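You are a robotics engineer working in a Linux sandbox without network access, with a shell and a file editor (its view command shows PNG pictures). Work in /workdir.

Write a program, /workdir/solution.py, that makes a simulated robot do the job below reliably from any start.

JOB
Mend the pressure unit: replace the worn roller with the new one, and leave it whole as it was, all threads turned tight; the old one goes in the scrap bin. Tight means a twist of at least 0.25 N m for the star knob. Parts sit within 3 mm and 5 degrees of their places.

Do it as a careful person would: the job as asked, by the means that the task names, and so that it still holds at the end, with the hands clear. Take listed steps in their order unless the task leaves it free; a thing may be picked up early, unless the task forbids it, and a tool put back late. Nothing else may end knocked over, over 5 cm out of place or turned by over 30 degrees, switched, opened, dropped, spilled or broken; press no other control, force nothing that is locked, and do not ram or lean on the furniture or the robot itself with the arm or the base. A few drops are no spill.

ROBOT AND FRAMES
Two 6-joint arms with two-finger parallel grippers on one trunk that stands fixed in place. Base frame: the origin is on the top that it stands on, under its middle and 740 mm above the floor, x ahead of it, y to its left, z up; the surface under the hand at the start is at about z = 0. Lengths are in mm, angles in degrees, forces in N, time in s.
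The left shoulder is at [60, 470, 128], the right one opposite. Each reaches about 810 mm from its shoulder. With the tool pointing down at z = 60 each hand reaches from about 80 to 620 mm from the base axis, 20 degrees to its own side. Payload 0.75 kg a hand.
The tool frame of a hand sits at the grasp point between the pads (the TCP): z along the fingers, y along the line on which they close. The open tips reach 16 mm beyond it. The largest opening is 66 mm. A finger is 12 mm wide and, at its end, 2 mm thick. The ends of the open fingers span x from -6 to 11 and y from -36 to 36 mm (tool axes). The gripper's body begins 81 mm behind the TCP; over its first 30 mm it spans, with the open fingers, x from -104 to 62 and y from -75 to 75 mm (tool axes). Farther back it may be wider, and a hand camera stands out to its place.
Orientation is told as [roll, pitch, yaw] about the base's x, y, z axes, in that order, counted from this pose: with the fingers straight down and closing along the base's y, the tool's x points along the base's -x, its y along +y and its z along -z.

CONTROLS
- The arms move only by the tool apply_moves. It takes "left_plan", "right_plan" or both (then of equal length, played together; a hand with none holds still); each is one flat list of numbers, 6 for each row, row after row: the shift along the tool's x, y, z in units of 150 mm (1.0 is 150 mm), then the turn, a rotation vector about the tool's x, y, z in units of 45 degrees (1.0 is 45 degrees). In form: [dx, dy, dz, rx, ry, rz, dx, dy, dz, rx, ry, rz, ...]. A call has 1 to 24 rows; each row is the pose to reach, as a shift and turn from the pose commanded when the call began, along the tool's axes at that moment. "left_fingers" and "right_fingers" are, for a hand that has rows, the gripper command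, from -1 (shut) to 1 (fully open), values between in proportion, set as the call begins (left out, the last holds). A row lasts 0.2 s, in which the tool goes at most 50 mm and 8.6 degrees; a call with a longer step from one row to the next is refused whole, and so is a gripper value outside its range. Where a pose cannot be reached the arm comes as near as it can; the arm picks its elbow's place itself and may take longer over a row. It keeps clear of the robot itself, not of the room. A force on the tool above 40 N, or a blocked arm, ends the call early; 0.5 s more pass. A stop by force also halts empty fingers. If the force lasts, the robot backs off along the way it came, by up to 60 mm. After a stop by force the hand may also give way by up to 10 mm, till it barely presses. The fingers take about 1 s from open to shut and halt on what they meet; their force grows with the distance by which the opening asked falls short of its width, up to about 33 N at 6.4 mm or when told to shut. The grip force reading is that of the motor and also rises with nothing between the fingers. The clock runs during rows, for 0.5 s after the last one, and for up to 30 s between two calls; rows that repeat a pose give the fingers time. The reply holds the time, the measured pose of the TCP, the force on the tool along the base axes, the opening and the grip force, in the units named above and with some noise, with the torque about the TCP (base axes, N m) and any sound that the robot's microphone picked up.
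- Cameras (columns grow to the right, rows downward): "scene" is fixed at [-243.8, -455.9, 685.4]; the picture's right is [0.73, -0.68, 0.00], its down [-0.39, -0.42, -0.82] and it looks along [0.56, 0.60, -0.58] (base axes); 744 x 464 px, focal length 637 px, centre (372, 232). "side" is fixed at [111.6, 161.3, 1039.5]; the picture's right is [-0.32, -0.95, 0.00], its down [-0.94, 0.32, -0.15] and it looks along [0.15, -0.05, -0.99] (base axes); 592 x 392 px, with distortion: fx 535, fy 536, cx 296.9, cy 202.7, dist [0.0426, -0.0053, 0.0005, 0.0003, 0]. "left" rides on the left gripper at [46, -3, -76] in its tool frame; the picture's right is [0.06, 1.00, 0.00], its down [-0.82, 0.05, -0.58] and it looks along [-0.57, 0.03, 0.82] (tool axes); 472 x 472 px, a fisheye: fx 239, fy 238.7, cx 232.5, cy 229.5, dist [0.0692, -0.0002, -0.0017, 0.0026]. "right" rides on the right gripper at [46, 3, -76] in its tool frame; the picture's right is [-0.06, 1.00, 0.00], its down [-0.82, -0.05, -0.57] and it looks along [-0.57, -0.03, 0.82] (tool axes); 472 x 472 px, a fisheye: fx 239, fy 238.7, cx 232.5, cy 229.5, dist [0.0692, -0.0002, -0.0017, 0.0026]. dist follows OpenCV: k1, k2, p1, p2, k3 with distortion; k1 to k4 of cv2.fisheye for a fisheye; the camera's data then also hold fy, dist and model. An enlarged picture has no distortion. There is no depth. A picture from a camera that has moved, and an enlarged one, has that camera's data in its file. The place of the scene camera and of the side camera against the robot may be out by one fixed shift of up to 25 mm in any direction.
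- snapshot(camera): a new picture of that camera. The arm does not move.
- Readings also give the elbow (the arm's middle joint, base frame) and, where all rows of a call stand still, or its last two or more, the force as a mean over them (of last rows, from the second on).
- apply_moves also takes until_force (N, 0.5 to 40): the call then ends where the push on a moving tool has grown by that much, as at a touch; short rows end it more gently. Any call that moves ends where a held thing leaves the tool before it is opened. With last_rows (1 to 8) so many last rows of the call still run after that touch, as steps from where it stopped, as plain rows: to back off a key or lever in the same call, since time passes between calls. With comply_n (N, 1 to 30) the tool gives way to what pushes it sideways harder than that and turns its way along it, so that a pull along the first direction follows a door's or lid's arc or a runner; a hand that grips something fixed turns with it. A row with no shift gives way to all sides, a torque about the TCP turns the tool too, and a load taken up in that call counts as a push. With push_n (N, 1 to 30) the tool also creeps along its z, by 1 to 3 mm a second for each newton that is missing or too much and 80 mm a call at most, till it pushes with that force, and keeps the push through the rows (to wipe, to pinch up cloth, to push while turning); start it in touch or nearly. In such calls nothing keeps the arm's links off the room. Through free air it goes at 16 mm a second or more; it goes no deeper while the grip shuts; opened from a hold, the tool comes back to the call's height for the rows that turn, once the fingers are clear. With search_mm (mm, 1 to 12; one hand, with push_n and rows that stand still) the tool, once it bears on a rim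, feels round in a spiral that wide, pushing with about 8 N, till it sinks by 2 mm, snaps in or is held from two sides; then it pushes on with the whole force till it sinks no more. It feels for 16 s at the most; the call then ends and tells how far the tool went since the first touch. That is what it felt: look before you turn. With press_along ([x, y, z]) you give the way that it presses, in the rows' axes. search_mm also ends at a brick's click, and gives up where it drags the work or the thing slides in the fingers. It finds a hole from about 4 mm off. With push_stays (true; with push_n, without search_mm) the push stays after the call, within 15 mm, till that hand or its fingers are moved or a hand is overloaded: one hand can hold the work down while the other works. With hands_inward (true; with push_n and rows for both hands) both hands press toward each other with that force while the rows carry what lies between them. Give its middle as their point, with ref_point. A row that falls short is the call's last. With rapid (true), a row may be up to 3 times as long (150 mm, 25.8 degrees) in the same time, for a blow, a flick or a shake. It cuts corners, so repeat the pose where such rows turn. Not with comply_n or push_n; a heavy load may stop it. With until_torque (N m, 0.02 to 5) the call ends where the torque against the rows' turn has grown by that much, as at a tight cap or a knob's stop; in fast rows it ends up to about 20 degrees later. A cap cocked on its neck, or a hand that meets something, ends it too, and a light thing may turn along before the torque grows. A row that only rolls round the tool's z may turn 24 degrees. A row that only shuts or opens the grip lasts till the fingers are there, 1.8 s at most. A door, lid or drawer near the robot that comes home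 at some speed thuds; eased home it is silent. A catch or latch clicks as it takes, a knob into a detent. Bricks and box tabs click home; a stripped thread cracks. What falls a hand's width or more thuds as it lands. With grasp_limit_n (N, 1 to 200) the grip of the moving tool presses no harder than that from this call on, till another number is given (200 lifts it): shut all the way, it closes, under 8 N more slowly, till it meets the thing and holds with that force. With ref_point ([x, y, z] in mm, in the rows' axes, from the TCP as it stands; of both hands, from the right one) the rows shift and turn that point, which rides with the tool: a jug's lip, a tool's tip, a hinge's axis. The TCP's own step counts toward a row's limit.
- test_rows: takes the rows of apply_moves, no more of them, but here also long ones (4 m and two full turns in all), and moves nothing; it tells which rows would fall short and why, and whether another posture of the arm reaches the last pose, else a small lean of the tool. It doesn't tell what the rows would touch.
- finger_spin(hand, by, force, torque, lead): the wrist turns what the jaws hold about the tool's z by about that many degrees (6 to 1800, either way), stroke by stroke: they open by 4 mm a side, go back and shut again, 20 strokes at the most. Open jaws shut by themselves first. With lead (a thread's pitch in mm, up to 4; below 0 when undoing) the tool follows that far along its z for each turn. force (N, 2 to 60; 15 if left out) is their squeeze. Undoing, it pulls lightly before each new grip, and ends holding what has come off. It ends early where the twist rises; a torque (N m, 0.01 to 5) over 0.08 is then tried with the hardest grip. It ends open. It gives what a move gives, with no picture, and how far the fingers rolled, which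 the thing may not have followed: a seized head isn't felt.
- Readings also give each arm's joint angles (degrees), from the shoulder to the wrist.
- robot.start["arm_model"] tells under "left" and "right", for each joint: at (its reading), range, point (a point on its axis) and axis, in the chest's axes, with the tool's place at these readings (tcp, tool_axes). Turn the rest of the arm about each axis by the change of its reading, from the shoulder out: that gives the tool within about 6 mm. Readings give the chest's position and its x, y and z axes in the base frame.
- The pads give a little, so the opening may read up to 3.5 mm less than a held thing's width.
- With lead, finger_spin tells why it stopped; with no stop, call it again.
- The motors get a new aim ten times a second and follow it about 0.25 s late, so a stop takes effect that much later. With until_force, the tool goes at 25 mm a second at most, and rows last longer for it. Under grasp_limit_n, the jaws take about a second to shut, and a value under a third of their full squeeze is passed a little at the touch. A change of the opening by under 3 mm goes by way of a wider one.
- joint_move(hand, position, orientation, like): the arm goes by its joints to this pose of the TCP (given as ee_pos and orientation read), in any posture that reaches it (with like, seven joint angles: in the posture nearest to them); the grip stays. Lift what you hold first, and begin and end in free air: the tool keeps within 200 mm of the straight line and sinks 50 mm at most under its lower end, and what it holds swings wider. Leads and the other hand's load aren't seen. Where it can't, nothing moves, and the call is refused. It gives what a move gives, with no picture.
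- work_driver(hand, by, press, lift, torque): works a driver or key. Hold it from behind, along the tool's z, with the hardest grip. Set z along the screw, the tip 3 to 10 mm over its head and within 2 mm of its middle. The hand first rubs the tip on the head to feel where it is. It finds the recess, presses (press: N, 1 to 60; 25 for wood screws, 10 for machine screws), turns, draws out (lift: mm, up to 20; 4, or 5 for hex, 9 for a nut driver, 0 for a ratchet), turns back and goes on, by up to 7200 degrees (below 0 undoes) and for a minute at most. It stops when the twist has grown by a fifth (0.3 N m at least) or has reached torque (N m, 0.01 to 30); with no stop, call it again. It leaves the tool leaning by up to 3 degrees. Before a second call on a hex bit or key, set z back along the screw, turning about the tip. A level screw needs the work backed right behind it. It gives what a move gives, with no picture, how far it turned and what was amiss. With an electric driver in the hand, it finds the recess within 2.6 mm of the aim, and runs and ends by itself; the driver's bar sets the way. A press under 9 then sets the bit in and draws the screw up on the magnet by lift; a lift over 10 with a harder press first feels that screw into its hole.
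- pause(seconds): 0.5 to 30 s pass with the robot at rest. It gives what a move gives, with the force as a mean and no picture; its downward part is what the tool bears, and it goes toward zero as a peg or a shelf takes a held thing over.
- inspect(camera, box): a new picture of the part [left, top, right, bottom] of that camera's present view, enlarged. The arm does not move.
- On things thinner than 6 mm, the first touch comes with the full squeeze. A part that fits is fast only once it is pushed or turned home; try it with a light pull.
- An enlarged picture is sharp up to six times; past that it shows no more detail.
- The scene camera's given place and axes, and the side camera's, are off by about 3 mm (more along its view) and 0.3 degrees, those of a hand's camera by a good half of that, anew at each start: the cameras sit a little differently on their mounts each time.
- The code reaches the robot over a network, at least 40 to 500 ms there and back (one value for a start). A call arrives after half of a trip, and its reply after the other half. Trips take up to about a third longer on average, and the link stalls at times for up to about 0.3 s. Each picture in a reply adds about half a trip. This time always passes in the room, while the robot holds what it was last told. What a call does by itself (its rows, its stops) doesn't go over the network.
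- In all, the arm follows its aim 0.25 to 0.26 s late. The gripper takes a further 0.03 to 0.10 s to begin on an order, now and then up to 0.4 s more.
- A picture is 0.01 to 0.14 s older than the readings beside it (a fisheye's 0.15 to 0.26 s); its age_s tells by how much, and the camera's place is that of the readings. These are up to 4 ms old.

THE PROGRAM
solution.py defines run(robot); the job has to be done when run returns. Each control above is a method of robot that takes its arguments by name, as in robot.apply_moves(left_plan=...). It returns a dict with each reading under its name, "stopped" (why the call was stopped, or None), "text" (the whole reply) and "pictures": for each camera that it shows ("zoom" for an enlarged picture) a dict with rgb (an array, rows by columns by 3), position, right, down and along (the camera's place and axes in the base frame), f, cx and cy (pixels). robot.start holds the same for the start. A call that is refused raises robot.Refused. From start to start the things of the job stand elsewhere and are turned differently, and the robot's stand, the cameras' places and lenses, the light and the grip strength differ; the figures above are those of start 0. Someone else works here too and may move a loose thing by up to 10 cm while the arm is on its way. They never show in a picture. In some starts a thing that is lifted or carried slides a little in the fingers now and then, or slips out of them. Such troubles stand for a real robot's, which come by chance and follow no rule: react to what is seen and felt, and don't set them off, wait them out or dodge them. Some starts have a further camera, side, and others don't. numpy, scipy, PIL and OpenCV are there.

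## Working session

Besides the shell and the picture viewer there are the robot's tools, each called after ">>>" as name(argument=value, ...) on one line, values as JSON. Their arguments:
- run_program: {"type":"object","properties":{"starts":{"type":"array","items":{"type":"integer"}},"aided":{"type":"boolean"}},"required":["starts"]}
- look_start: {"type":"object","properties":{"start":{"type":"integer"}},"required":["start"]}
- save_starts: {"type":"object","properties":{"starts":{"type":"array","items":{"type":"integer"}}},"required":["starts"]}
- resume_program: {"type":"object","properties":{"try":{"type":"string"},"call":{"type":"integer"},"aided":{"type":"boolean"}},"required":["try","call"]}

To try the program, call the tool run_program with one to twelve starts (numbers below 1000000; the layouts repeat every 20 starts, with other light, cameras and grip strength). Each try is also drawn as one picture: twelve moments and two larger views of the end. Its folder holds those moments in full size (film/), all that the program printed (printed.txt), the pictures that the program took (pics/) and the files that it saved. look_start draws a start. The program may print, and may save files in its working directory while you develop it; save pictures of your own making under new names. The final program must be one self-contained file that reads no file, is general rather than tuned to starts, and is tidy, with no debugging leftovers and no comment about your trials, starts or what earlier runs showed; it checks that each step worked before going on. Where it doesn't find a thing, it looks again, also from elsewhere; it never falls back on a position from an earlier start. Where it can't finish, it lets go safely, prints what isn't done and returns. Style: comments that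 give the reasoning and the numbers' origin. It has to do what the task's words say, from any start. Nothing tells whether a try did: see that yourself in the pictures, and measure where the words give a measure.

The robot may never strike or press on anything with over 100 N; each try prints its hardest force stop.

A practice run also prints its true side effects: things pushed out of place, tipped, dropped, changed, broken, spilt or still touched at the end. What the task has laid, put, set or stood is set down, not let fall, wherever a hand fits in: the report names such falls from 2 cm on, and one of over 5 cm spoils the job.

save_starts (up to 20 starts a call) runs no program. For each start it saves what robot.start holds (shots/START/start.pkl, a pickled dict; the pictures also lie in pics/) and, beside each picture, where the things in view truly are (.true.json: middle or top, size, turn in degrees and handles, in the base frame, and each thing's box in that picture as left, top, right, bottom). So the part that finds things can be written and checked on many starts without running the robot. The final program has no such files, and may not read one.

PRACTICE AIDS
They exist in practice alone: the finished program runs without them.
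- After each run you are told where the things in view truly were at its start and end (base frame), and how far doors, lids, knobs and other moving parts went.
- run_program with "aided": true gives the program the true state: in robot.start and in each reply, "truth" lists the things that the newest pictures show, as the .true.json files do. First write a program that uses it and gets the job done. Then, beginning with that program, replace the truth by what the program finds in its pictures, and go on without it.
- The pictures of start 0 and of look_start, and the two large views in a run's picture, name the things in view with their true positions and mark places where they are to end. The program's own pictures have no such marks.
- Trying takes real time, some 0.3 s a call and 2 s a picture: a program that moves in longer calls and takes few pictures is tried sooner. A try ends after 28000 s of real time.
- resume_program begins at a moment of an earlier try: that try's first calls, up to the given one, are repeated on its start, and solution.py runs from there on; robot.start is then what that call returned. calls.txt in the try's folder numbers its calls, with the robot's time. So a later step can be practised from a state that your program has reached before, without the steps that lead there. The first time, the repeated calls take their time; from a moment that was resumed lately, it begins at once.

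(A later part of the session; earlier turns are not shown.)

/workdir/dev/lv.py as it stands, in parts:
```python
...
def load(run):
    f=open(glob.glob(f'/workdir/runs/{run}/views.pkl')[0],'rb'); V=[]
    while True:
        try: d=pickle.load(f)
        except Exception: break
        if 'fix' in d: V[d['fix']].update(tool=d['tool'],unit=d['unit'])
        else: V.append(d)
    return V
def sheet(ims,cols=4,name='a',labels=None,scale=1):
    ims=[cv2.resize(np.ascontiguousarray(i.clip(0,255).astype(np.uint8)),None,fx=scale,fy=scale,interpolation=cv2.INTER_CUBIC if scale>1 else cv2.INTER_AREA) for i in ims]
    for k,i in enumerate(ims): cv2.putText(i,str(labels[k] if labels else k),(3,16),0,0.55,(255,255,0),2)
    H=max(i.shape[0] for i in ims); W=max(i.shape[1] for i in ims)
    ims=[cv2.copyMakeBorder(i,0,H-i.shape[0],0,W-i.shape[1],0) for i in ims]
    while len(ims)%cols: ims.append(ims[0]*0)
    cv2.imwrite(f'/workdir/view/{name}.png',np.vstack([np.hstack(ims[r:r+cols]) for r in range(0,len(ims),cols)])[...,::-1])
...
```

```bash
cd /workdir && ls . src dev runs && cat src/10_geom.py src/20_view.py
```

```text
.:
dev
pics
runs
shots
solution.py
src
start0
view

dev:
a1.py
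a2.py
a3.py
a4.py
a5.py
base.py
cam.py
core.py
d2.pkl
e1.py
e2.py
e3.py
hooks.py
kin.py
lv.py
sheet.py
t1.py
tr.py

runs:
002_start0
003_start0
003_start1
003_start10
003_start2
004_start0
005_start0
005_start1
006_start0
006_start10
006_start5

src:
10_geom.py
20_view.py
30_arm.py
import itertools

import cv2
import numpy as np
from scipy import ndimage
from scipy.optimize import least_squares
from scipy.spatial.transform import Rotation

# Sizes of the parts (mm), measured on enlarged pictures of them.
BASE_HALF = np.array([100.0, 48.0])
BOLTS = np.array([[x, y, 27.0] for x in (-87, 87) for y in (-35, 35)])
BOLT_D = 11.0
PIN_X, PIN_TOP, PIN_FLAT_D = 45.0, 83.0, 9.0
STUD_TOP = 92.0
ROLLER_R, ROLLER_H, ROLLER_SEAT = 28.0, 45.0, 28.0
PLATE_HALF, PLATE_H, PLATE_SEAT = np.array([64.0, 15.0]), 10.0, 74.0
KNOB_H, KNOB_SEAT = 25.0, 84.0

TIP_Z = 16.0        # the fingertips reach this far beyond the TCP
PAD_X = 3.0         # the middle of the pads lies this far along the tool's x
OPEN_GAP = 66.0
DOWN = np.diag([-1.0, 1.0, -1.0])   # the tool's axes at orientation [0, 0, 0]
UP = np.array([0.0, 0.0, 1.0])


class Stuck(Exception):
    """A step has failed for good; the text says which."""


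# ---------------------------------------------------------------- poses (4 x 4)

def turn(vector):
    """Rotation matrix of a rotation vector in degrees."""
    return cv2.Rodrigues(np.radians(np.asarray(vector, float)))[0]


def turn_of(matrix):
    return Rotation.from_matrix(matrix[:3, :3]).as_rotvec(degrees=True)


def pose(position=(0, 0, 0), axes=np.eye(3)):
    T = np.eye(4)
    T[:3, :3], T[:3, 3] = axes, position
    return T


def upright(xy, z, yaw=0.0):
    return pose([xy[0], xy[1], z], turn([0, 0, yaw]))


def yaw_of(T):
    return np.degrees(np.arctan2(T[1, 0], T[0, 0]))


def lean_of(T):
    return np.degrees(np.arccos(np.clip(T[2, 2], -1, 1)))


def wrap(angle, period=360.0):
    return (angle + period / 2) % period - period / 2


def carry(T, points):
    return np.asarray(points, float) @ T[:3, :3].T + T[:3, 3]


def nudged(T, step):
    """T shifted by step[:3] and turned about its own origin by step[3:], in the outer axes."""
    return pose(T[:3, 3] + step[:3], turn(step[3:]) @ T[:3, :3])


def step_to(A, B):
    """The step for which nudged(A, step) is B."""
    return np.r_[B[:3, 3] - A[:3, 3], turn_of(B[:3, :3] @ A[:3, :3].T)]


def raised(T, height):
    return pose(T[:3, 3] + UP * height, T[:3, :3])


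def unit_vector(v):
    return v / np.maximum(np.linalg.norm(v, axis=-1, keepdims=True), 1e-9)


inv, norm = np.linalg.inv, np.linalg.norm


# ---------------------------------------------------------------- pictures

class View:
    """A hand camera's picture with the camera's true pose."""

    def __init__(self, picture, tool, mount, gap):
        self.picture, self.tool, self.mount, self.gap = picture, tool, mount, gap
        self.rgb = picture["rgb"].astype(np.float32)
        self.grey = self.rgb.mean(2)
        self.clear = self._clear_of_fingers()

    @property
    def camera(self):
        return self.tool @ self.mount

    def pixels(self, points):
        """Where points of the room appear (cv2.fisheye's model)."""
        pic, P = self.picture, carry(inv(self.camera), points)
        off_axis = np.maximum(np.hypot(P[..., 0], P[..., 1]), 1e-9)
        angle = np.arctan2(off_axis, P[..., 2])
        scale = angle * np.polyval(np.r_[pic["dist"][3::-1], 1], angle ** 2) / off_axis
        return np.stack([pic["f"] * P[..., 0] * scale + pic["cx"],
                         pic["fy"] * P[..., 1] * scale + pic["cy"]], -1)

    def _clear_of_fingers(self):
        """1 where the picture shows the room: not the fingers, not the lens's black corners."""
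        pic = self.picture
        clear = np.zeros(self.grey.shape, np.uint8)
        cv2.circle(clear, (round(pic["cx"]), round(pic["cy"])), round(1.13 * pic["f"]), 1, -1)
        along = np.linspace(0, 1, 12)[:, None, None]
        tip = np.array([[-2, 0, 16], [9, 0, 16], [9, 3, 16], [-2, 3, 16]])
        root = np.array([[-17, 0, -75], [27, 0, -75], [27, 40, -75], [-17, 40, -75]])
        slide = np.array([[x, y, z] for x in (-17, 22) for y in (20, 45, 70) for z in (-42, -75)])
        for side in (-1, 1):
            for body in ((tip + along * (root - tip)).reshape(-1, 3), slide):
                body = (body + [0, self.gap / 2, 0]) * [1, side, 1]
                hull = cv2.convexHull(self.pixels(carry(self.tool, body)).astype(np.float32))
                cv2.fillConvexPoly(clear, hull.round().astype(np.int32), 0)
        return cv2.erode(clear, np.ones((5, 5), np.uint8), borderValue=0).astype(np.float32)

    @staticmethod
    def sample(image, pixels):
        """The image's values at a 2-D array of pixel positions, 0 outside it."""
        return cv2.remap(image, np.clip(pixels, -9, 9999).astype(np.float32), None, cv2.INTER_LINEAR)

    def flat(self, grid):
        """Colours at a grid of room points, and which of them are in view."""
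        pixels = self.pixels(grid)
        return self.sample(self.rgb, pixels), self.sample(self.clear, pixels) > 0.99

    def edges(self, image, points, outward, reach):
        """Look across each model edge for the steepest fall of image, within reach px.

        Gives the pixels found, the edges' normals in the picture and the steepness (0: hidden).
        outward holds, for each point, the edge's direction; the inside lies to its left as seen.
        """
        at = self.pixels(points)
        tangent = unit_vector(self.pixels(points + 0.1 * outward) - at)
        normal = np.c_[-tangent[:, 1], tangent[:, 0]]
        offsets = np.arange(-reach - 2, reach + 2.01, 0.25)
        line = at[:, None] + normal[:, None] * offsets[None, :, None]
        fall = -4 * ndimage.gaussian_filter1d(self.sample(image, line), 3, axis=1, order=1)
        return line[:, 8:-8], normal, fall[:, 8:-8]


def grid_at(centre, half, z, cell):
    """Points of a level square: rows run along x, columns along y."""
    half = np.broadcast_to(half, 2)
    x, y = (np.arange(-h, h + cell / 2, cell) + c for h, c in zip(half, centre))
    return np.stack(np.broadcast_arrays(x[:, None], y[None, :], float(z)), -1)


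def blobs(mask, least):
    labels, count = ndimage.label(mask)
    sizes = np.bincount(labels.ravel(), minlength=count + 1)
    return [labels == i for i in np.argsort(-sizes) if i and sizes[i] >= least]


def blueness(rgb):
    return (rgb[..., 2] - rgb[..., 0]) / (rgb[..., 2] + rgb[..., 0] + 20)


def fit_mount(picture, tool, gap):
    """The camera's true place on the hand, from the outline of the open fingers in its picture."""
    axes = np.c_[picture["right"], picture["down"], picture["along"]]
    given = inv(tool) @ pose(picture["position"], Rotation.from_matrix(axes).as_matrix())
    outline = [((7.4, 0, 16), (-0.6, 0, 16), 8), ((-1.9, 0, 14), (-8.5, 0, -25), 14),
               ((15.9, 16, -20), (8.7, 3, 14), 14)]
    points, ways = [], []
    for side in (-1, 1):
        for a, b, count in outline:
            a, b = ((np.array(end) + [0, gap / 2, 0]) * [1, side, 1] for end in (a, b))
            points += list(np.linspace(a, b, count))
            ways += [side * unit_vector(b - a)] * count
    points, ways = np.array(points), np.array(ways)
    view = View(picture, pose(), given, gap)
    darkness = -np.sqrt(view.grey)
    spread = np.array([3, 3, 3, 0.2, 0.2, 0.2])
    step = np.zeros(6)
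    for reach in (16, 12, 8, 5, 3):
        line, normal, fall = view.edges(darkness if reach > 3 else -view.grey, points, ways, reach)
        found = line[np.arange(len(line)), fall.argmax(1)]

        def misses(step):
            view.mount = nudged(given, step)
            return np.r_[((view.pixels(points) - found) * normal).sum(1), 0.4 * step / spread]

        step = least_squares(misses, step, loss="cauchy", f_scale=reach / 5, x_scale=spread).x
        miss = np.abs(misses(step))
    return view.mount, np.mean(miss < 1) > 0.7


def find_spot(view, centre, diameter, dark, reach):
    """Pixel of the middle of a dark (or bright) round spot within reach mm of centre, or None."""
    cell = 0.4
    grid = grid_at(centre, reach + diameter, centre[2], cell)
    rgb, seen = view.flat(grid)
    level = np.log(rgb[..., 0] + 15) * (-1 if dark else 1)
    size = round(1.5 * diameter / cell) | 1
    rise = cv2.morphologyEx(level, cv2.MORPH_TOPHAT, np.ones((size, size), np.uint8))
    area = np.pi * (diameter / 2 / cell) ** 2
    best = None
    for blob in blobs((rise > 0.4) & seen, 0.4 * area):
        away = ndimage.distance_transform_edt(~blob) * cell
        ring, core = (away > 0.8) & (away < 2.0), ndimage.binary_erosion(blob, iterations=4)
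        if not core.any() or not seen[away < 2].all():
            continue
        inside, outside = np.median(rgb[core, 0]), np.median(rgb[ring, 0])
        share = (rgb[..., 0] - outside) / (inside - outside + 1e-6)
        weight = np.clip((share - 0.3) / 0.4, 0, 1) * (away < 1.2)
        if not 0.7 < weight.sum() / area < 1.6 or np.mean(share[ring] > 0.5) > 0.03:
            continue
        axes = np.linalg.eigvalsh(np.cov(grid[..., :2].reshape(-1, 2).T, aweights=weight.ravel()))
        middle = np.average(grid.reshape(-1, 3), 0, weight.ravel())
        solid = weight.sum() * cell ** 2 / (4 * np.pi * np.sqrt(axes.prod()))
        off = norm(middle - centre)
        if axes[1] < 2 * axes[0] and solid > 0.93 and off < reach and (best is None or off < best[0]):
            best = off, middle
    return None if best is None else view.pixels(best[1])


def guess_units(view):
    """Rough poses of the assembled unit: two blue halves of the plate, the dark knob between."""
    cell = 2.0
    grid = grid_at(view.camera[:2, 3], 330, KNOB_SEAT, cell)
    rgb, seen = view.flat(grid)
    halves = blobs((blueness(rgb) > 0.2) & seen, 400 / cell ** 2)[:6]
    guesses = []
    for a, b in itertools.combinations_with_replacement(halves, 2):
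        middle, sides, angle = cv2.minAreaRect(grid[a | b][:, :2].astype(np.float32))
        if 110 < max(sides) < 150 and 22 < min(sides) < 45:
            yaw = angle + 90 * (sides[0] < sides[1])
            rims = [[[s * PIN_X + x, y, ROLLER_SEAT + ROLLER_H] for x in (-6, 0, 6) for y in (-22, 22)]
                    for s in (1, -1)]
            ahead, behind = view.flat(carry(upright(middle, 0, yaw), rims))[0].mean((1, 2))
            guesses.append(upright(middle, 0, yaw if ahead < behind else yaw + 180))
    return guesses
```

```bash
cd /workdir && cat src/30_arm.py dev/hooks.py dev/e1.py dev/e3.py dev/lv.py dev/tr.py
```

```text
# ---------------------------------------------------------------- arms

JOINTS = [0, 1, 3, 4, 5, 6]     # of the seven angles told, the third is a dummy


class Arm:
    """One arm, moved in true coordinates."""

    def __init__(self, robot, side):
        self.robot, self.side = robot, side
        model = robot.start["arm_model"][side]
        chest = np.array(robot.start["chest position"], float)
        self.zero = np.array(model["at"])[JOINTS]
        self.limits = np.array(model["range"])[JOINTS]
        self.pivots = np.array(model["point"])[JOINTS] + chest
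        self.axes = unit_vector(np.array(model["axis"])[JOINTS])
        self.rest = pose(model["tcp"] + chest, Rotation.from_matrix(np.array(model["tool_axes"]).T).as_matrix())
        self.shoulder = self.pivots[1]
        self.error = np.zeros(9)
        self.lead = np.array([[-0.22, -1.55, -0.6, -0.25, -0.3, -0.3], [0.22, 0.6, 0.35, 0.25, 0.3, 0.3]])
        self.q = self.zero
        self.take(robot.start)
        self.aim = self.read
        self.mount = None

    def chain(self, q):
        """The tool's pose at joint angles q, and its Jacobian (mm and degrees for a degree)."""
        T, pivots, axes = pose(), [], []
        for pivot, axis, angle in zip(self.pivots, self.axes, q - self.zero):
            pivots.append(carry(T, pivot))
            axes.append(T[:3, :3] @ axis)
            R = turn(axis * angle)
            T = T @ pose(pivot - R @ pivot, R)
        T = T @ self.rest
        return T, np.c_[np.radians(np.cross(axes, T[:3, 3] - pivots)), axes].T

    def solve(self, T, q):
        for _ in range(40):
            now, jacobian = self.chain(q)
            miss = step_to(now, T)
            if norm(miss) < 0.005:
                break
            change = np.linalg.solve(jacobian.T @ jacobian + 1e-3 * np.eye(6), jacobian.T @ miss)
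            q = q + change * min(1, 20 / np.abs(change).max())
        return q

    def true_pose(self, error):
        return pose(error[6:]) @ self.chain(self.q + error[:6])[0]

    @property
    def tool(self):
        return self.true_pose(self.error)

    def angles_for(self, T, near):
        return self.solve(pose(-self.error[6:]) @ T, near + self.error[:6]) - self.error[:6]

    def take(self, reply):
        get = lambda name: reply[f"{self.side}_{name}"]
        axes = Rotation.from_euler("xyz", get("orientation"), degrees=True).as_matrix() @ DOWN
        self.read = pose(get("ee_pos"), axes)
        self.q = self.solve(self.read, np.array(get("joint angles"), float)[JOINTS])
        self.gap, self.force = get("finger_gap"), np.array(get("contact_force"))
        self.reply = reply
        return reply

    def reset_aim(self):
        self.aim = self.chain(self.q + self.lead.mean(0))[0]
        angles = Rotation.from_matrix(self.aim[:3, :3] @ DOWN).as_euler("xyz", degrees=True)
        self.take(self.robot.joint_move(hand=self.side, position=self.aim[:3, 3].tolist(), orientation=angles.tolist(),
                                        like=list(self.reply[self.side + "_joint angles"])))

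    def send(self, aims, gap=None, **options):
        rows = []
        for aim in aims:
            row = inv(self.aim) @ aim
            rows += [*row[:3, 3] / 150, *turn_of(row) / 45]
        if gap is not None:
            options[self.side + "_fingers"] = float(np.clip(2 * gap / OPEN_GAP - 1, -1, 1))
        reply = self.take(self.robot.apply_moves(**{self.side + "_plan": [float(v) for v in rows]}, **options))
        self.aim = self.read if "now the measured" in (reply["stopped"] or "") else aims[-1]
        return reply

    def play(self, path, ways, hold, **options):
        """Run through joint angles; ways tells for each row which way each joint runs (-1, 0, 1)."""
        middle, half = self.lead.mean(0), np.diff(self.lead, axis=0)[0] / 2
        aims = [q + middle + half * way for q, way in zip(path, ways)]
        reply = self.send([self.chain(q)[0] for q in aims + aims[-1:] * hold], **options)
        return reply, aims[-1] - self.q

    def learn(self, lag, way, gain=0.3):
        for j in np.flatnonzero(way):
            side = int(way[j] > 0)
            self.lead[side, j] += gain * np.clip(lag[j] - self.lead[side, j], -0.8, 0.8)

    def move(self, goal, pace=30.0, hold=1, free=True, **options):
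        start = self.tool
        step = step_to(start, goal)
        count = int(np.ceil(max(norm(step[:3]) / pace, norm(step[3:]) / 6.0, 1)))
        shares = list(np.arange(1, count) / count) + [1 - 0.3 / count, 1]
        path, ways, q, way, last = [], [], self.q, np.zeros(6), self.q
        for share in shares:
            q = self.angles_for(nudged(start, step * share), q)
            moved = np.abs(q - last) > 0.08
            way, last = np.where(moved, np.sign(q - last), way), np.where(moved, q, last)
            path.append(q)
            ways.append(way)
        for i in range(0, len(path), 20):
            reply, lag = self.play(path[i:i + 20], ways[i:i + 20], hold, **options)
            if reply["stopped"]:
                return reply
        if free:
            self.learn(lag, way)
        return reply

    def settle(self, goal, point=pose(), within=(0.7, 0.7, 1.5, 0.7, 0.7, 0.7), tries=12):
        within = np.array(within)
        scatter = np.array([0.08, 0.12, 0.18, 0.18, 0.2, 0.15])
        for n in range(tries):
            now = self.tool @ point
            miss = step_to(now, goal) / within
            if max(norm(miss[:2]), *np.abs(miss[2:])) < 1:
                return True
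            jacobian = np.array([step_to(now, self.true_pose(self.error + 0.01 * np.eye(9)[j]) @ point)
                                 for j in range(6)]).T * 100 / within[:, None]
            best = None
            for used in itertools.product((0, 1), repeat=6):
                if any(used):
                    change = np.linalg.lstsq(jacobian * used, miss, rcond=None)[0] * used
                    cost = norm(jacobian @ change - miss) ** 2 + 0.3 * norm(jacobian * used * scatter) ** 2
                    if best is None or cost < best[0]:
                        best = cost, change
            way = np.sign(best[1])
            reply, lag = self.play([self.q + best[1]], [way], 1)
            self.learn(lag, way)
        return False

    def fingers(self, gap, **options):
        return self.send([self.aim] * 5, gap, **options)

    def look(self):
        picture = self.robot.snapshot(camera=self.side)["pictures"][self.side]
        return View(picture, self.tool, self.mount, self.gap)


class Survey:
    """Kalman filter over the unit's place and both arms' reading errors."""

    def __init__(self, arms):
        self.arms = arms
        self.place = np.zeros(3)
        self.cov = np.zeros((21, 21))
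        for arm in arms:
            part = self.part(arm)
            self.cov[part, part] = self.spread(arm, 5.0, 3.0) + np.diag([0.1] * 6 + [1.5] * 3) ** 2
        self.seen_from = {}

    def part(self, arm):
        first = 3 + 9 * self.arms.index(arm)
        return slice(first, first + 9)

    @staticmethod
    def spread(arm, mm, degrees):
        jacobian = arm.chain(arm.q)[1] / np.repeat([mm, degrees], 3)[:, None]
        cov = np.zeros((9, 9))
        cov[:6, :6] = inv(jacobian.T @ jacobian + np.eye(6) / (2 * degrees) ** 2)
        return cov

    @property
    def unit(self):
        return upright(self.place[:2], 0, self.place[2])

    def find_unit(self, arm, view):
        for guess in guess_units(view):
            self.place = np.r_[guess[:2, 3], yaw_of(guess)]
            self.cov[:3], self.cov[:, :3] = 0, 0
            self.cov[:3, :3] = np.diag([100.0, 100.0, 30.0]) ** 2
            if self.update(arm, view, pins=True, reach=14, least=4):
                return True
        return False

    def update(self, arm, view, pins=False, reach=7, least=2):
        marks = [(bolt, BOLT_D, True) for bolt in BOLTS]
        if pins:
            marks += [(np.array([x, 0, PIN_TOP]), PIN_FLAT_D, False) for x in (-PIN_X, PIN_X)]
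        found = [(mark, find_spot(view, carry(self.unit, mark), size, dark, reach)) for mark, size, dark in marks]
        found = [pair for pair in found if pair[1] is not None]
        part = self.part(arm)
        cov = self.cov.copy()
        travel = norm(arm.q - self.seen_from.get(arm.side, arm.q))
        cov[part, part] += self.spread(arm, 0.3, 0.05) * min(1 + travel / 5, 10)
        before = np.r_[self.place, self.arms[0].error, self.arms[1].error]
        root = np.linalg.cholesky(cov + 1e-9 * np.eye(21))
        while len(found) >= least:
            points, pixels = (np.array(column) for column in zip(*found))

            def misses(z):
                state = before + root @ z
                view.tool = arm.true_pose(state[part])
                return np.r_[(view.pixels(carry(upright(state[:2], 0, state[2]), points)) - pixels).ravel() / 0.3, z]

            fit = least_squares(misses, np.zeros(21), method="lm")
            off = norm(fit.fun[:-21].reshape(-1, 2), axis=1)
            self.last = len(found), off.max(), norm(fit.x)
            if off.max() < 4 and norm(fit.x) < 8:
                state = before + root @ fit.x
                self.cov = root @ inv(fit.jac.T @ fit.jac) @ root.T
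                self.place = state[:3]
                for each in self.arms:
                    each.error = state[self.part(each)]
                self.seen_from[arm.side], view.tool = arm.q, arm.tool
                return True
            found.pop(int(off.argmax()))
        view.tool = arm.tool
        return False



# ======== DEV HOOKS
import pickle as _pk, time as _time
np.set_printoptions(precision=1,suppress=True,linewidth=220,floatmode='fixed')
_log=open('log.txt','w'); _views=open('views.pkl','wb'); _S={'n':0,'v':0,'survey':None,'truth':{}}
def LOG(*a): print(*a,file=_log,flush=True)
def rpy(T): return Rotation.from_matrix(T[:3,:3]@DOWN).as_euler('xyz',degrees=True)
def PS(T): return f'{T[:3,3]} lean {np.degrees(T[:2,2])} yaw {yaw_of(T):.1f}'
class Spy:
    def __init__(s,r): s.r=r; s.start=r.start; s.Refused=r.Refused
    def __getattr__(s,n):
        def f(**k):
            _S['n']+=1; _S['call']=n+' '+str({a:(len(b)//6 if a.endswith('plan') else np.round(b,2).tolist() if not isinstance(b,str) else b) for a,b in k.items() if a not in('like','hand')}).replace("'",'')
            r=getattr(s.r,n)(**k)
            for t in r.get('truth',[]):
                if 'centre' in t:
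                    v=(t['centre'],t['yaw'],t['tilt'])
                    if _S['truth'].get(t['name'],v)!=v: LOG('      TRUTH',t['name'],*v)
                    _S['truth'][t['name']]=v
            return r
        return f
_take=Arm.take
def take(s,r):
    _take(s,r); k=s.side
    extra=[l for l in r['text'].split('\n') if not l.startswith(('left_','right_','time_s','chest','left joints','right joints'))]
    LOG(f"#{_S['n']} {r['time_s']} {k[0]} {_S.get('call','').replace('apply_moves ','')} -> {s.tool[:3,3]} {rpy(s.tool)} F{s.force} Tz {r[k+'_wrist_torque'][2]} gap {s.gap} {r[k+'_grip_force']}",*extra)
    return r
Arm.take=take
_look=Arm.look
def look(s):
    v=_look(s); _S['v']+=1; v.n=_S['v']-1; LOG(f"#{_S['n']} view {v.n}")
    _pk.dump(dict(side=s.side,pic=v.picture,tool=v.tool,mount=v.mount,gap=v.gap,truth=dict(_S['truth']),call=_S['n'],unit=_S['survey'].unit),_views); _views.flush()
    return v
Arm.look=look
_si=Survey.__init__
def si(s,*a): _si(s,*a); _S['survey']=s
Survey.__init__=si
_up=Survey.update
def up(s,arm,view,*a,**k):
    b=inv(s.unit)@arm.tool; s.last=None; r=_up(s,arm,view,*a,**k); LOG('   update',r,np.array(s.last),step_to(b,inv(s.unit)@arm.tool),'unit',s.place,'in unit',(inv(s.unit)@arm.tool)[:3,3],rpy(arm.tool))
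    if hasattr(view,'n'): _pk.dump(dict(fix=view.n,tool=view.tool,unit=s.unit),_views); _views.flush()
    return r
Survey.update=up
def hand(xy,z,yaw): return upright(xy,z,yaw)@pose(axes=DOWN)
def setup(robot):
    L,R=arms=[Arm(robot,k) for k in ('left','right')]; S=Survey(arms)
    for a in arms:
        a.mount,good=fit_mount(robot.start['pictures'][a.side],a.read,a.gap)
    g=[u for a in arms for u in guess_units(View(robot.start['pictures'][a.side],a.tool,a.mount,a.gap))][0]
    for a in arms: a.reset_aim()
    R.move(hand([280,-230],260,0))
    L.move(hand(g[:2,3]+[30,0],200,0),hold=2); assert S.find_unit(L,L.look())
    L.move(hand(S.place,160,-90),hold=2); S.update(L,L.look(),True)
    return L,R,S
def roll(A,deg,rise=0,step=20,**k):
    q0=A.q.copy(); n=int(np.ceil(abs(deg)/step)); way=np.zeros(6); way[5]=np.sign(deg)
    dz=A.chain(q0)[1][2,1]; d=np.zeros(6); d[5]=deg
    if rise: d[1]=rise/dz; way[1]=np.sign(d[1])
    return A.play([q0]+[q0+d*i/n for i in range(1,n+1)],[way]*(n+1),1,**k)[0]
def relax(A): A.play([A.q],[np.zeros(6)],0)
def tr(S,name):
    c,y,t=_S['truth'][name]; u=_S['truth']['pressure unit base']
    return S.unit@inv(upright(u[0],0,u[1]))@upright(c,c[2],y)
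def run(robot):
    robot=Spy(robot); L,R,S=setup(robot)
    U=lambda x,y,z,yaw: S.unit@hand([x,y],z,yaw)
    def see(pins=False): S.update(L,L.look(),pins)
    def to(g,**k): L.move(g(),**k); L.settle(g())
    def down(xy,z,yaw,gap):
        L.move(hand(xy,L.tool[2,3],yaw)); L.move(hand(xy,z+15,yaw)); see(); L.move(hand(xy,z-3,yaw),pace=3,free=False); relax(L); see(); L.fingers(gap); see(); L.move(raised(L.tool,50),pace=10,hold=2); see(); L.move(hand(xy,150,yaw),hold=2); see()
    to(lambda:U(0,0,135,0)); see(1); to(lambda:U(0,0,107,0),pace=5); see(1)
    roll(L,-120)
    for i in range(10):
        L.settle(hand(S.place,_S['truth']['star knob'][0][2]+11,rpy(L.tool)[2]),within=(1,1,1.5,1,1,3))
        L.fingers(0,grasp_limit_n=200); roll(L,300,1.04); z=L.tool[2,3]
        L.move(raised(L.tool,8),pace=4,free=False)
        if L.tool[2,3]>z+4: break
        relax(L); L.fingers(52); roll(L,-300)
    L.move(raised(L.tool,30),pace=6); L.move(U(0,0,150,0),hold=2); see()
    kp=S.place[:2]+[-40,190]; pp=S.place[:2]+[-130,100]; wp=S.place[:2]+[20,-150]
    down(kp,23,-90,60)
    to(lambda:U(0,0,120,0)); see(1); to(lambda:U(0,0,91.5,0),pace=5); see(1); L.fingers(0); see(1)
    L.move(U(0,0,115,0),pace=3,free=False,hold=2); see(); L.move(U(0,0,150,0),hold=2); see()
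    down(pp,17.5,-90,60)
    L.move(U(0,30,170,90),hold=2); see(); L.move(U(0,-60,130,90),hold=2); see()
    L.move(U(45,0,150,180),gap=66); to(lambda:U(45,0,110,180)); see(); to(lambda:U(45,0,61,180),pace=8); see(); L.fingers(0); see()
    L.move(U(45,0,125,180),pace=4,free=False,hold=2); see()
    down(wp,33,90,66)
    n=tr(S,'new roller')[:2,3]; L.move(hand(n,150,0)); to(lambda:hand(n,80,0)); see(); to(lambda:hand(n,33,0),pace=8); see(); L.fingers(0); see(); L.move(hand(n,140,0),hold=2); see()
    L.move(U(45,0,140,180),hold=2); see(); to(lambda:U(45,0,122,180),pace=5); see()
import pickle, cv2, numpy as np, glob
def load(run):
    f=open(glob.glob(f'/workdir/runs/{run}/views.pkl')[0],'rb'); V=[]
    while True:
        try: d=pickle.load(f)
        except Exception: break
        if 'fix' in d: V[d['fix']].update(tool=d['tool'],unit=d['unit'])
        else: V.append(d)
    return V
def sheet(ims,cols=4,name='a',labels=None,scale=1):
    ims=[cv2.resize(np.ascontiguousarray(i.clip(0,255).astype(np.uint8)),None,fx=scale,fy=scale,interpolation=cv2.INTER_CUBIC if scale>1 else cv2.INTER_AREA) for i in ims]
    for k,i in enumerate(ims): cv2.putText(i,str(labels[k] if labels else k),(3,16),0,0.55,(255,255,0),2)
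    H=max(i.shape[0] for i in ims); W=max(i.shape[1] for i in ims)
    ims=[cv2.copyMakeBorder(i,0,H-i.shape[0],0,W-i.shape[1],0) for i in ims]
    while len(ims)%cols: ims.append(ims[0]*0)
    cv2.imwrite(f'/workdir/view/{name}.png',np.vstack([np.hstack(ims[r:r+cols]) for r in range(0,len(ims),cols)])[...,::-1])
if __name__=='__main__':
    import sys
    V=load(sys.argv[1]); idx=[int(a) for a in sys.argv[2:]] or list(range(len(V)))
    sheet([V[i]['pic']['rgb'][:400,36:436] for i in idx],min(4,len(idx)),labels=idx)
import pickle, json, glob
def truth(i):
    th={}
    for f in glob.glob(f'/workdir/shots/{i}/pics/*.true.json'):
        d=json.load(open(f))
        for t in d['things']:
            if 'centre' in t: th[t['name']]=t
    return th
def start(i): return pickle.load(open(f'/workdir/shots/{i}/start.pkl','rb'))
```

```bash
cd /workdir && python3 -c "
import sys; sys.path.insert(0,'dev')
from lv import *
V=load('006_start0'); print(len(V))
sheet([v['pic']['rgb'] for v in V[:20]],5,'a',list(range(20)),0.8)
sheet([v['pic']['rgb'] for v in V[20:]],5,'b',list(range(20,len(V))),0.8)
"; cut -c1-210 runs/006_start5/log.txt | tail -50
```

```text
37
      TRUTH bridge plate [325.0, 154.0, 79.0] -91.0 0
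      TRUTH star knob [325.0, 155.0, 102.0] -32.0 0
      TRUTH worn roller [325.0, 110.0, 51.0] -90.0 0
      TRUTH pressure unit base [325.0, 155.0, 46.0] -90.0 0
#55 100.3 l {left_plan: 4} -> [324.4 152.0 111.4] [ 0.3 -0.0 87.6] F[ -5.4   4.6 -32.3] Tz 0.01 gap 35.2 32.9
      TRUTH worn roller [325.0, 110.0, 51.0] -91.0 0
      TRUTH pressure unit base [325.0, 155.0, 46.0] -91.0 0
#56 101.2 l {left_plan: 1} -> [324.4 152.0 111.3] [ 0.3 -0.1 87.5] F[ 1.2  0.7 -2.1] Tz -0.04 gap 35.2 33.3
#57 103.0 l {left_plan: 5, left_fingers: 0.58} -> [324.5 151.8 111.5] [ 0.2 -0.1 87.5] F[-0.3  1.5 -2.2] Tz 0.01 gap 52.2 0.0
      TRUTH star knob [325.0, 155.0, 101.0] -99.0 0
#58 107.1 l {left_plan: 17} -> [324.8 152.0 111.8] [  0.2  -0.3 147.6] F[-0.4 -0.7 -0.6] Tz 0.04 gap 52.2 0.1
#59 108.2 l {left_plan: 2} -> [330.9 153.5 112.0] [  0.2   0.5 147.7] F[-1.3  0.7 -0.9] Tz 0.06 gap 52.2 0.0
#60 109.2 l {left_plan: 2} -> [329.7 152.3 112.2] [  0.2   0.5 147.6] F[-0.8  1.5 -1.9] Tz 0.0 gap 52.2 0.0
#61 111.1 l {left_plan: 5, grasp_limit_n: 200, left_fingers: -1.0} -> [330.4 152.8 112.4] [  0.1   0.6 147.7] F[ 1.7 -0.8  0.6] Tz 0.01 gap 35.7 32.6
      TRUTH steel roller [327.0, 198.0, 51.0] -90.0 0
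      TRUTH bridge plate [327.0, 153.0, 79.0] -91.0 0
      TRUTH star knob [327.0, 153.0, 103.0] -155.0 0
      TRUTH worn roller [326.0, 108.0, 51.0] -90.0 0
      TRUTH pressure unit base [327.0, 153.0, 46.0] -90.0 0
#62 115.2 l {left_plan: 17} -> [325.8 149.4 113.6] [-0.4  1.2 87.3] F[ -0.5  -3.8 -15.7] Tz -0.08 gap 35.5 33.2
      TRUTH steel roller [326.0, 199.0, 51.0] -91.0 0
      TRUTH bridge plate [325.0, 154.0, 79.0] -91.0 0
      TRUTH star knob [325.0, 154.0, 103.0] -155.0 0
      TRUTH worn roller [325.0, 109.0, 51.0] -91.0 0
      TRUTH pressure unit base [325.0, 154.0, 46.0] -91.0 0
#63 116.7 l {left_plan: 4} -> [324.5 150.9 114.3] [ 0.0  0.5 87.3] F[ -5.3   6.3 -30.3] Tz -0.03 gap 35.5 33.2
#64 117.5 l {left_plan: 1} -> [324.5 150.8 114.2] [ 0.0  0.5 87.3] F[ 1.3 -2.5 -2.9] Tz 0.0 gap 35.5 33.4
      TRUTH star knob [325.0, 154.0, 102.0] -155.0 0
#65 119.4 l {left_plan: 5, left_fingers: 0.58} -> [324.7 150.9 114.4] [ 0.0  0.4 87.3] F[-0.1 -1.0 -1.3] Tz 0.04 gap 52.4 0.0
      TRUTH star knob [325.0, 154.0, 102.0] 119.0 0
#66 123.5 l {left_plan: 17} -> [324.9 150.9 114.8] [  0.3   0.2 147.3] F[-0.4  0.8  0.8] Tz 0.02 gap 52.4 0.2
#67 124.5 l {left_plan: 2} -> [329.9 151.4 113.1] [  0.3   0.1 147.4] F[-8.3  8.3 -1.5] Tz 0.06 gap 52.4 0.0
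#68 125.6 l {left_plan: 2} -> [329.3 152.7 113.5] [  0.1  -0.3 147.4] F[-2.7  4.9 -2.2] Tz 0.0 gap 52.4 0.0
      TRUTH star knob [325.0, 154.0, 102.0] 118.0 0
#69 127.7 l {left_plan: 5, grasp_limit_n: 200, left_fingers: -1.0} -> [330.0 153.4 113.7] [ -0.1  -0.2 147.4] F[-1.0  3.6 -0.1] Tz -0.06 gap 38.3 33.7
      TRUTH steel roller [327.0, 204.0, 51.0] -91.0 0
      TRUTH bridge plate [327.0, 159.0, 79.0] -91.0 0
      TRUTH star knob [327.0, 159.0, 103.0] 48.0 0
      TRUTH worn roller [326.0, 114.0, 51.0] -91.0 0
      TRUTH pressure unit base [327.0, 159.0, 46.0] -91.0 0
#70 131.8 l {left_plan: 17} -> [325.7 147.1 115.9] [-0.2  1.1 86.3] F[ -1.3  -3.8 -20.1] Tz -0.17 gap 29.4 33.0
      TRUTH star knob [327.0, 159.0, 103.0] 51.0 0
#71 133.5 l {left_plan: 4} -> [325.3 144.1 118.2] [-0.4  1.3 86.0] F[  0.7  -3.1 -24.9] Tz -0.14 gap 25.8 33.0
      TRUTH star knob [327.0, 159.0, 103.0] 53.0 0
#72 134.4 l {left_plan: 1} -> [325.1 143.5 118.5] [-0.5  1.5 85.8] F[ 0.8 -3.3 -2.6] Tz -0.05 gap 24.5 33.0
      TRUTH star knob [327.0, 159.0, 103.0] 54.0 0
#73 136.4 l {left_plan: 5, left_fingers: 0.58} -> [325.2 143.5 118.5] [-0.5  1.5 85.8] F[ 0.6 -2.3  0.1] Tz -0.03 gap 52.2 0.0
      TRUTH star knob [400.0, 192.0, 15.0] 3.0 50
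      TRUTH worn roller [327.0, 114.0, 51.0] -91.0 0
#74 140.5 l {left_plan: 17} -> [325.6 143.7 125.8] [  1.3   2.2 145.7] F[-3.8  4.0  0.1] Tz 0.02 gap 52.2 0.2
```

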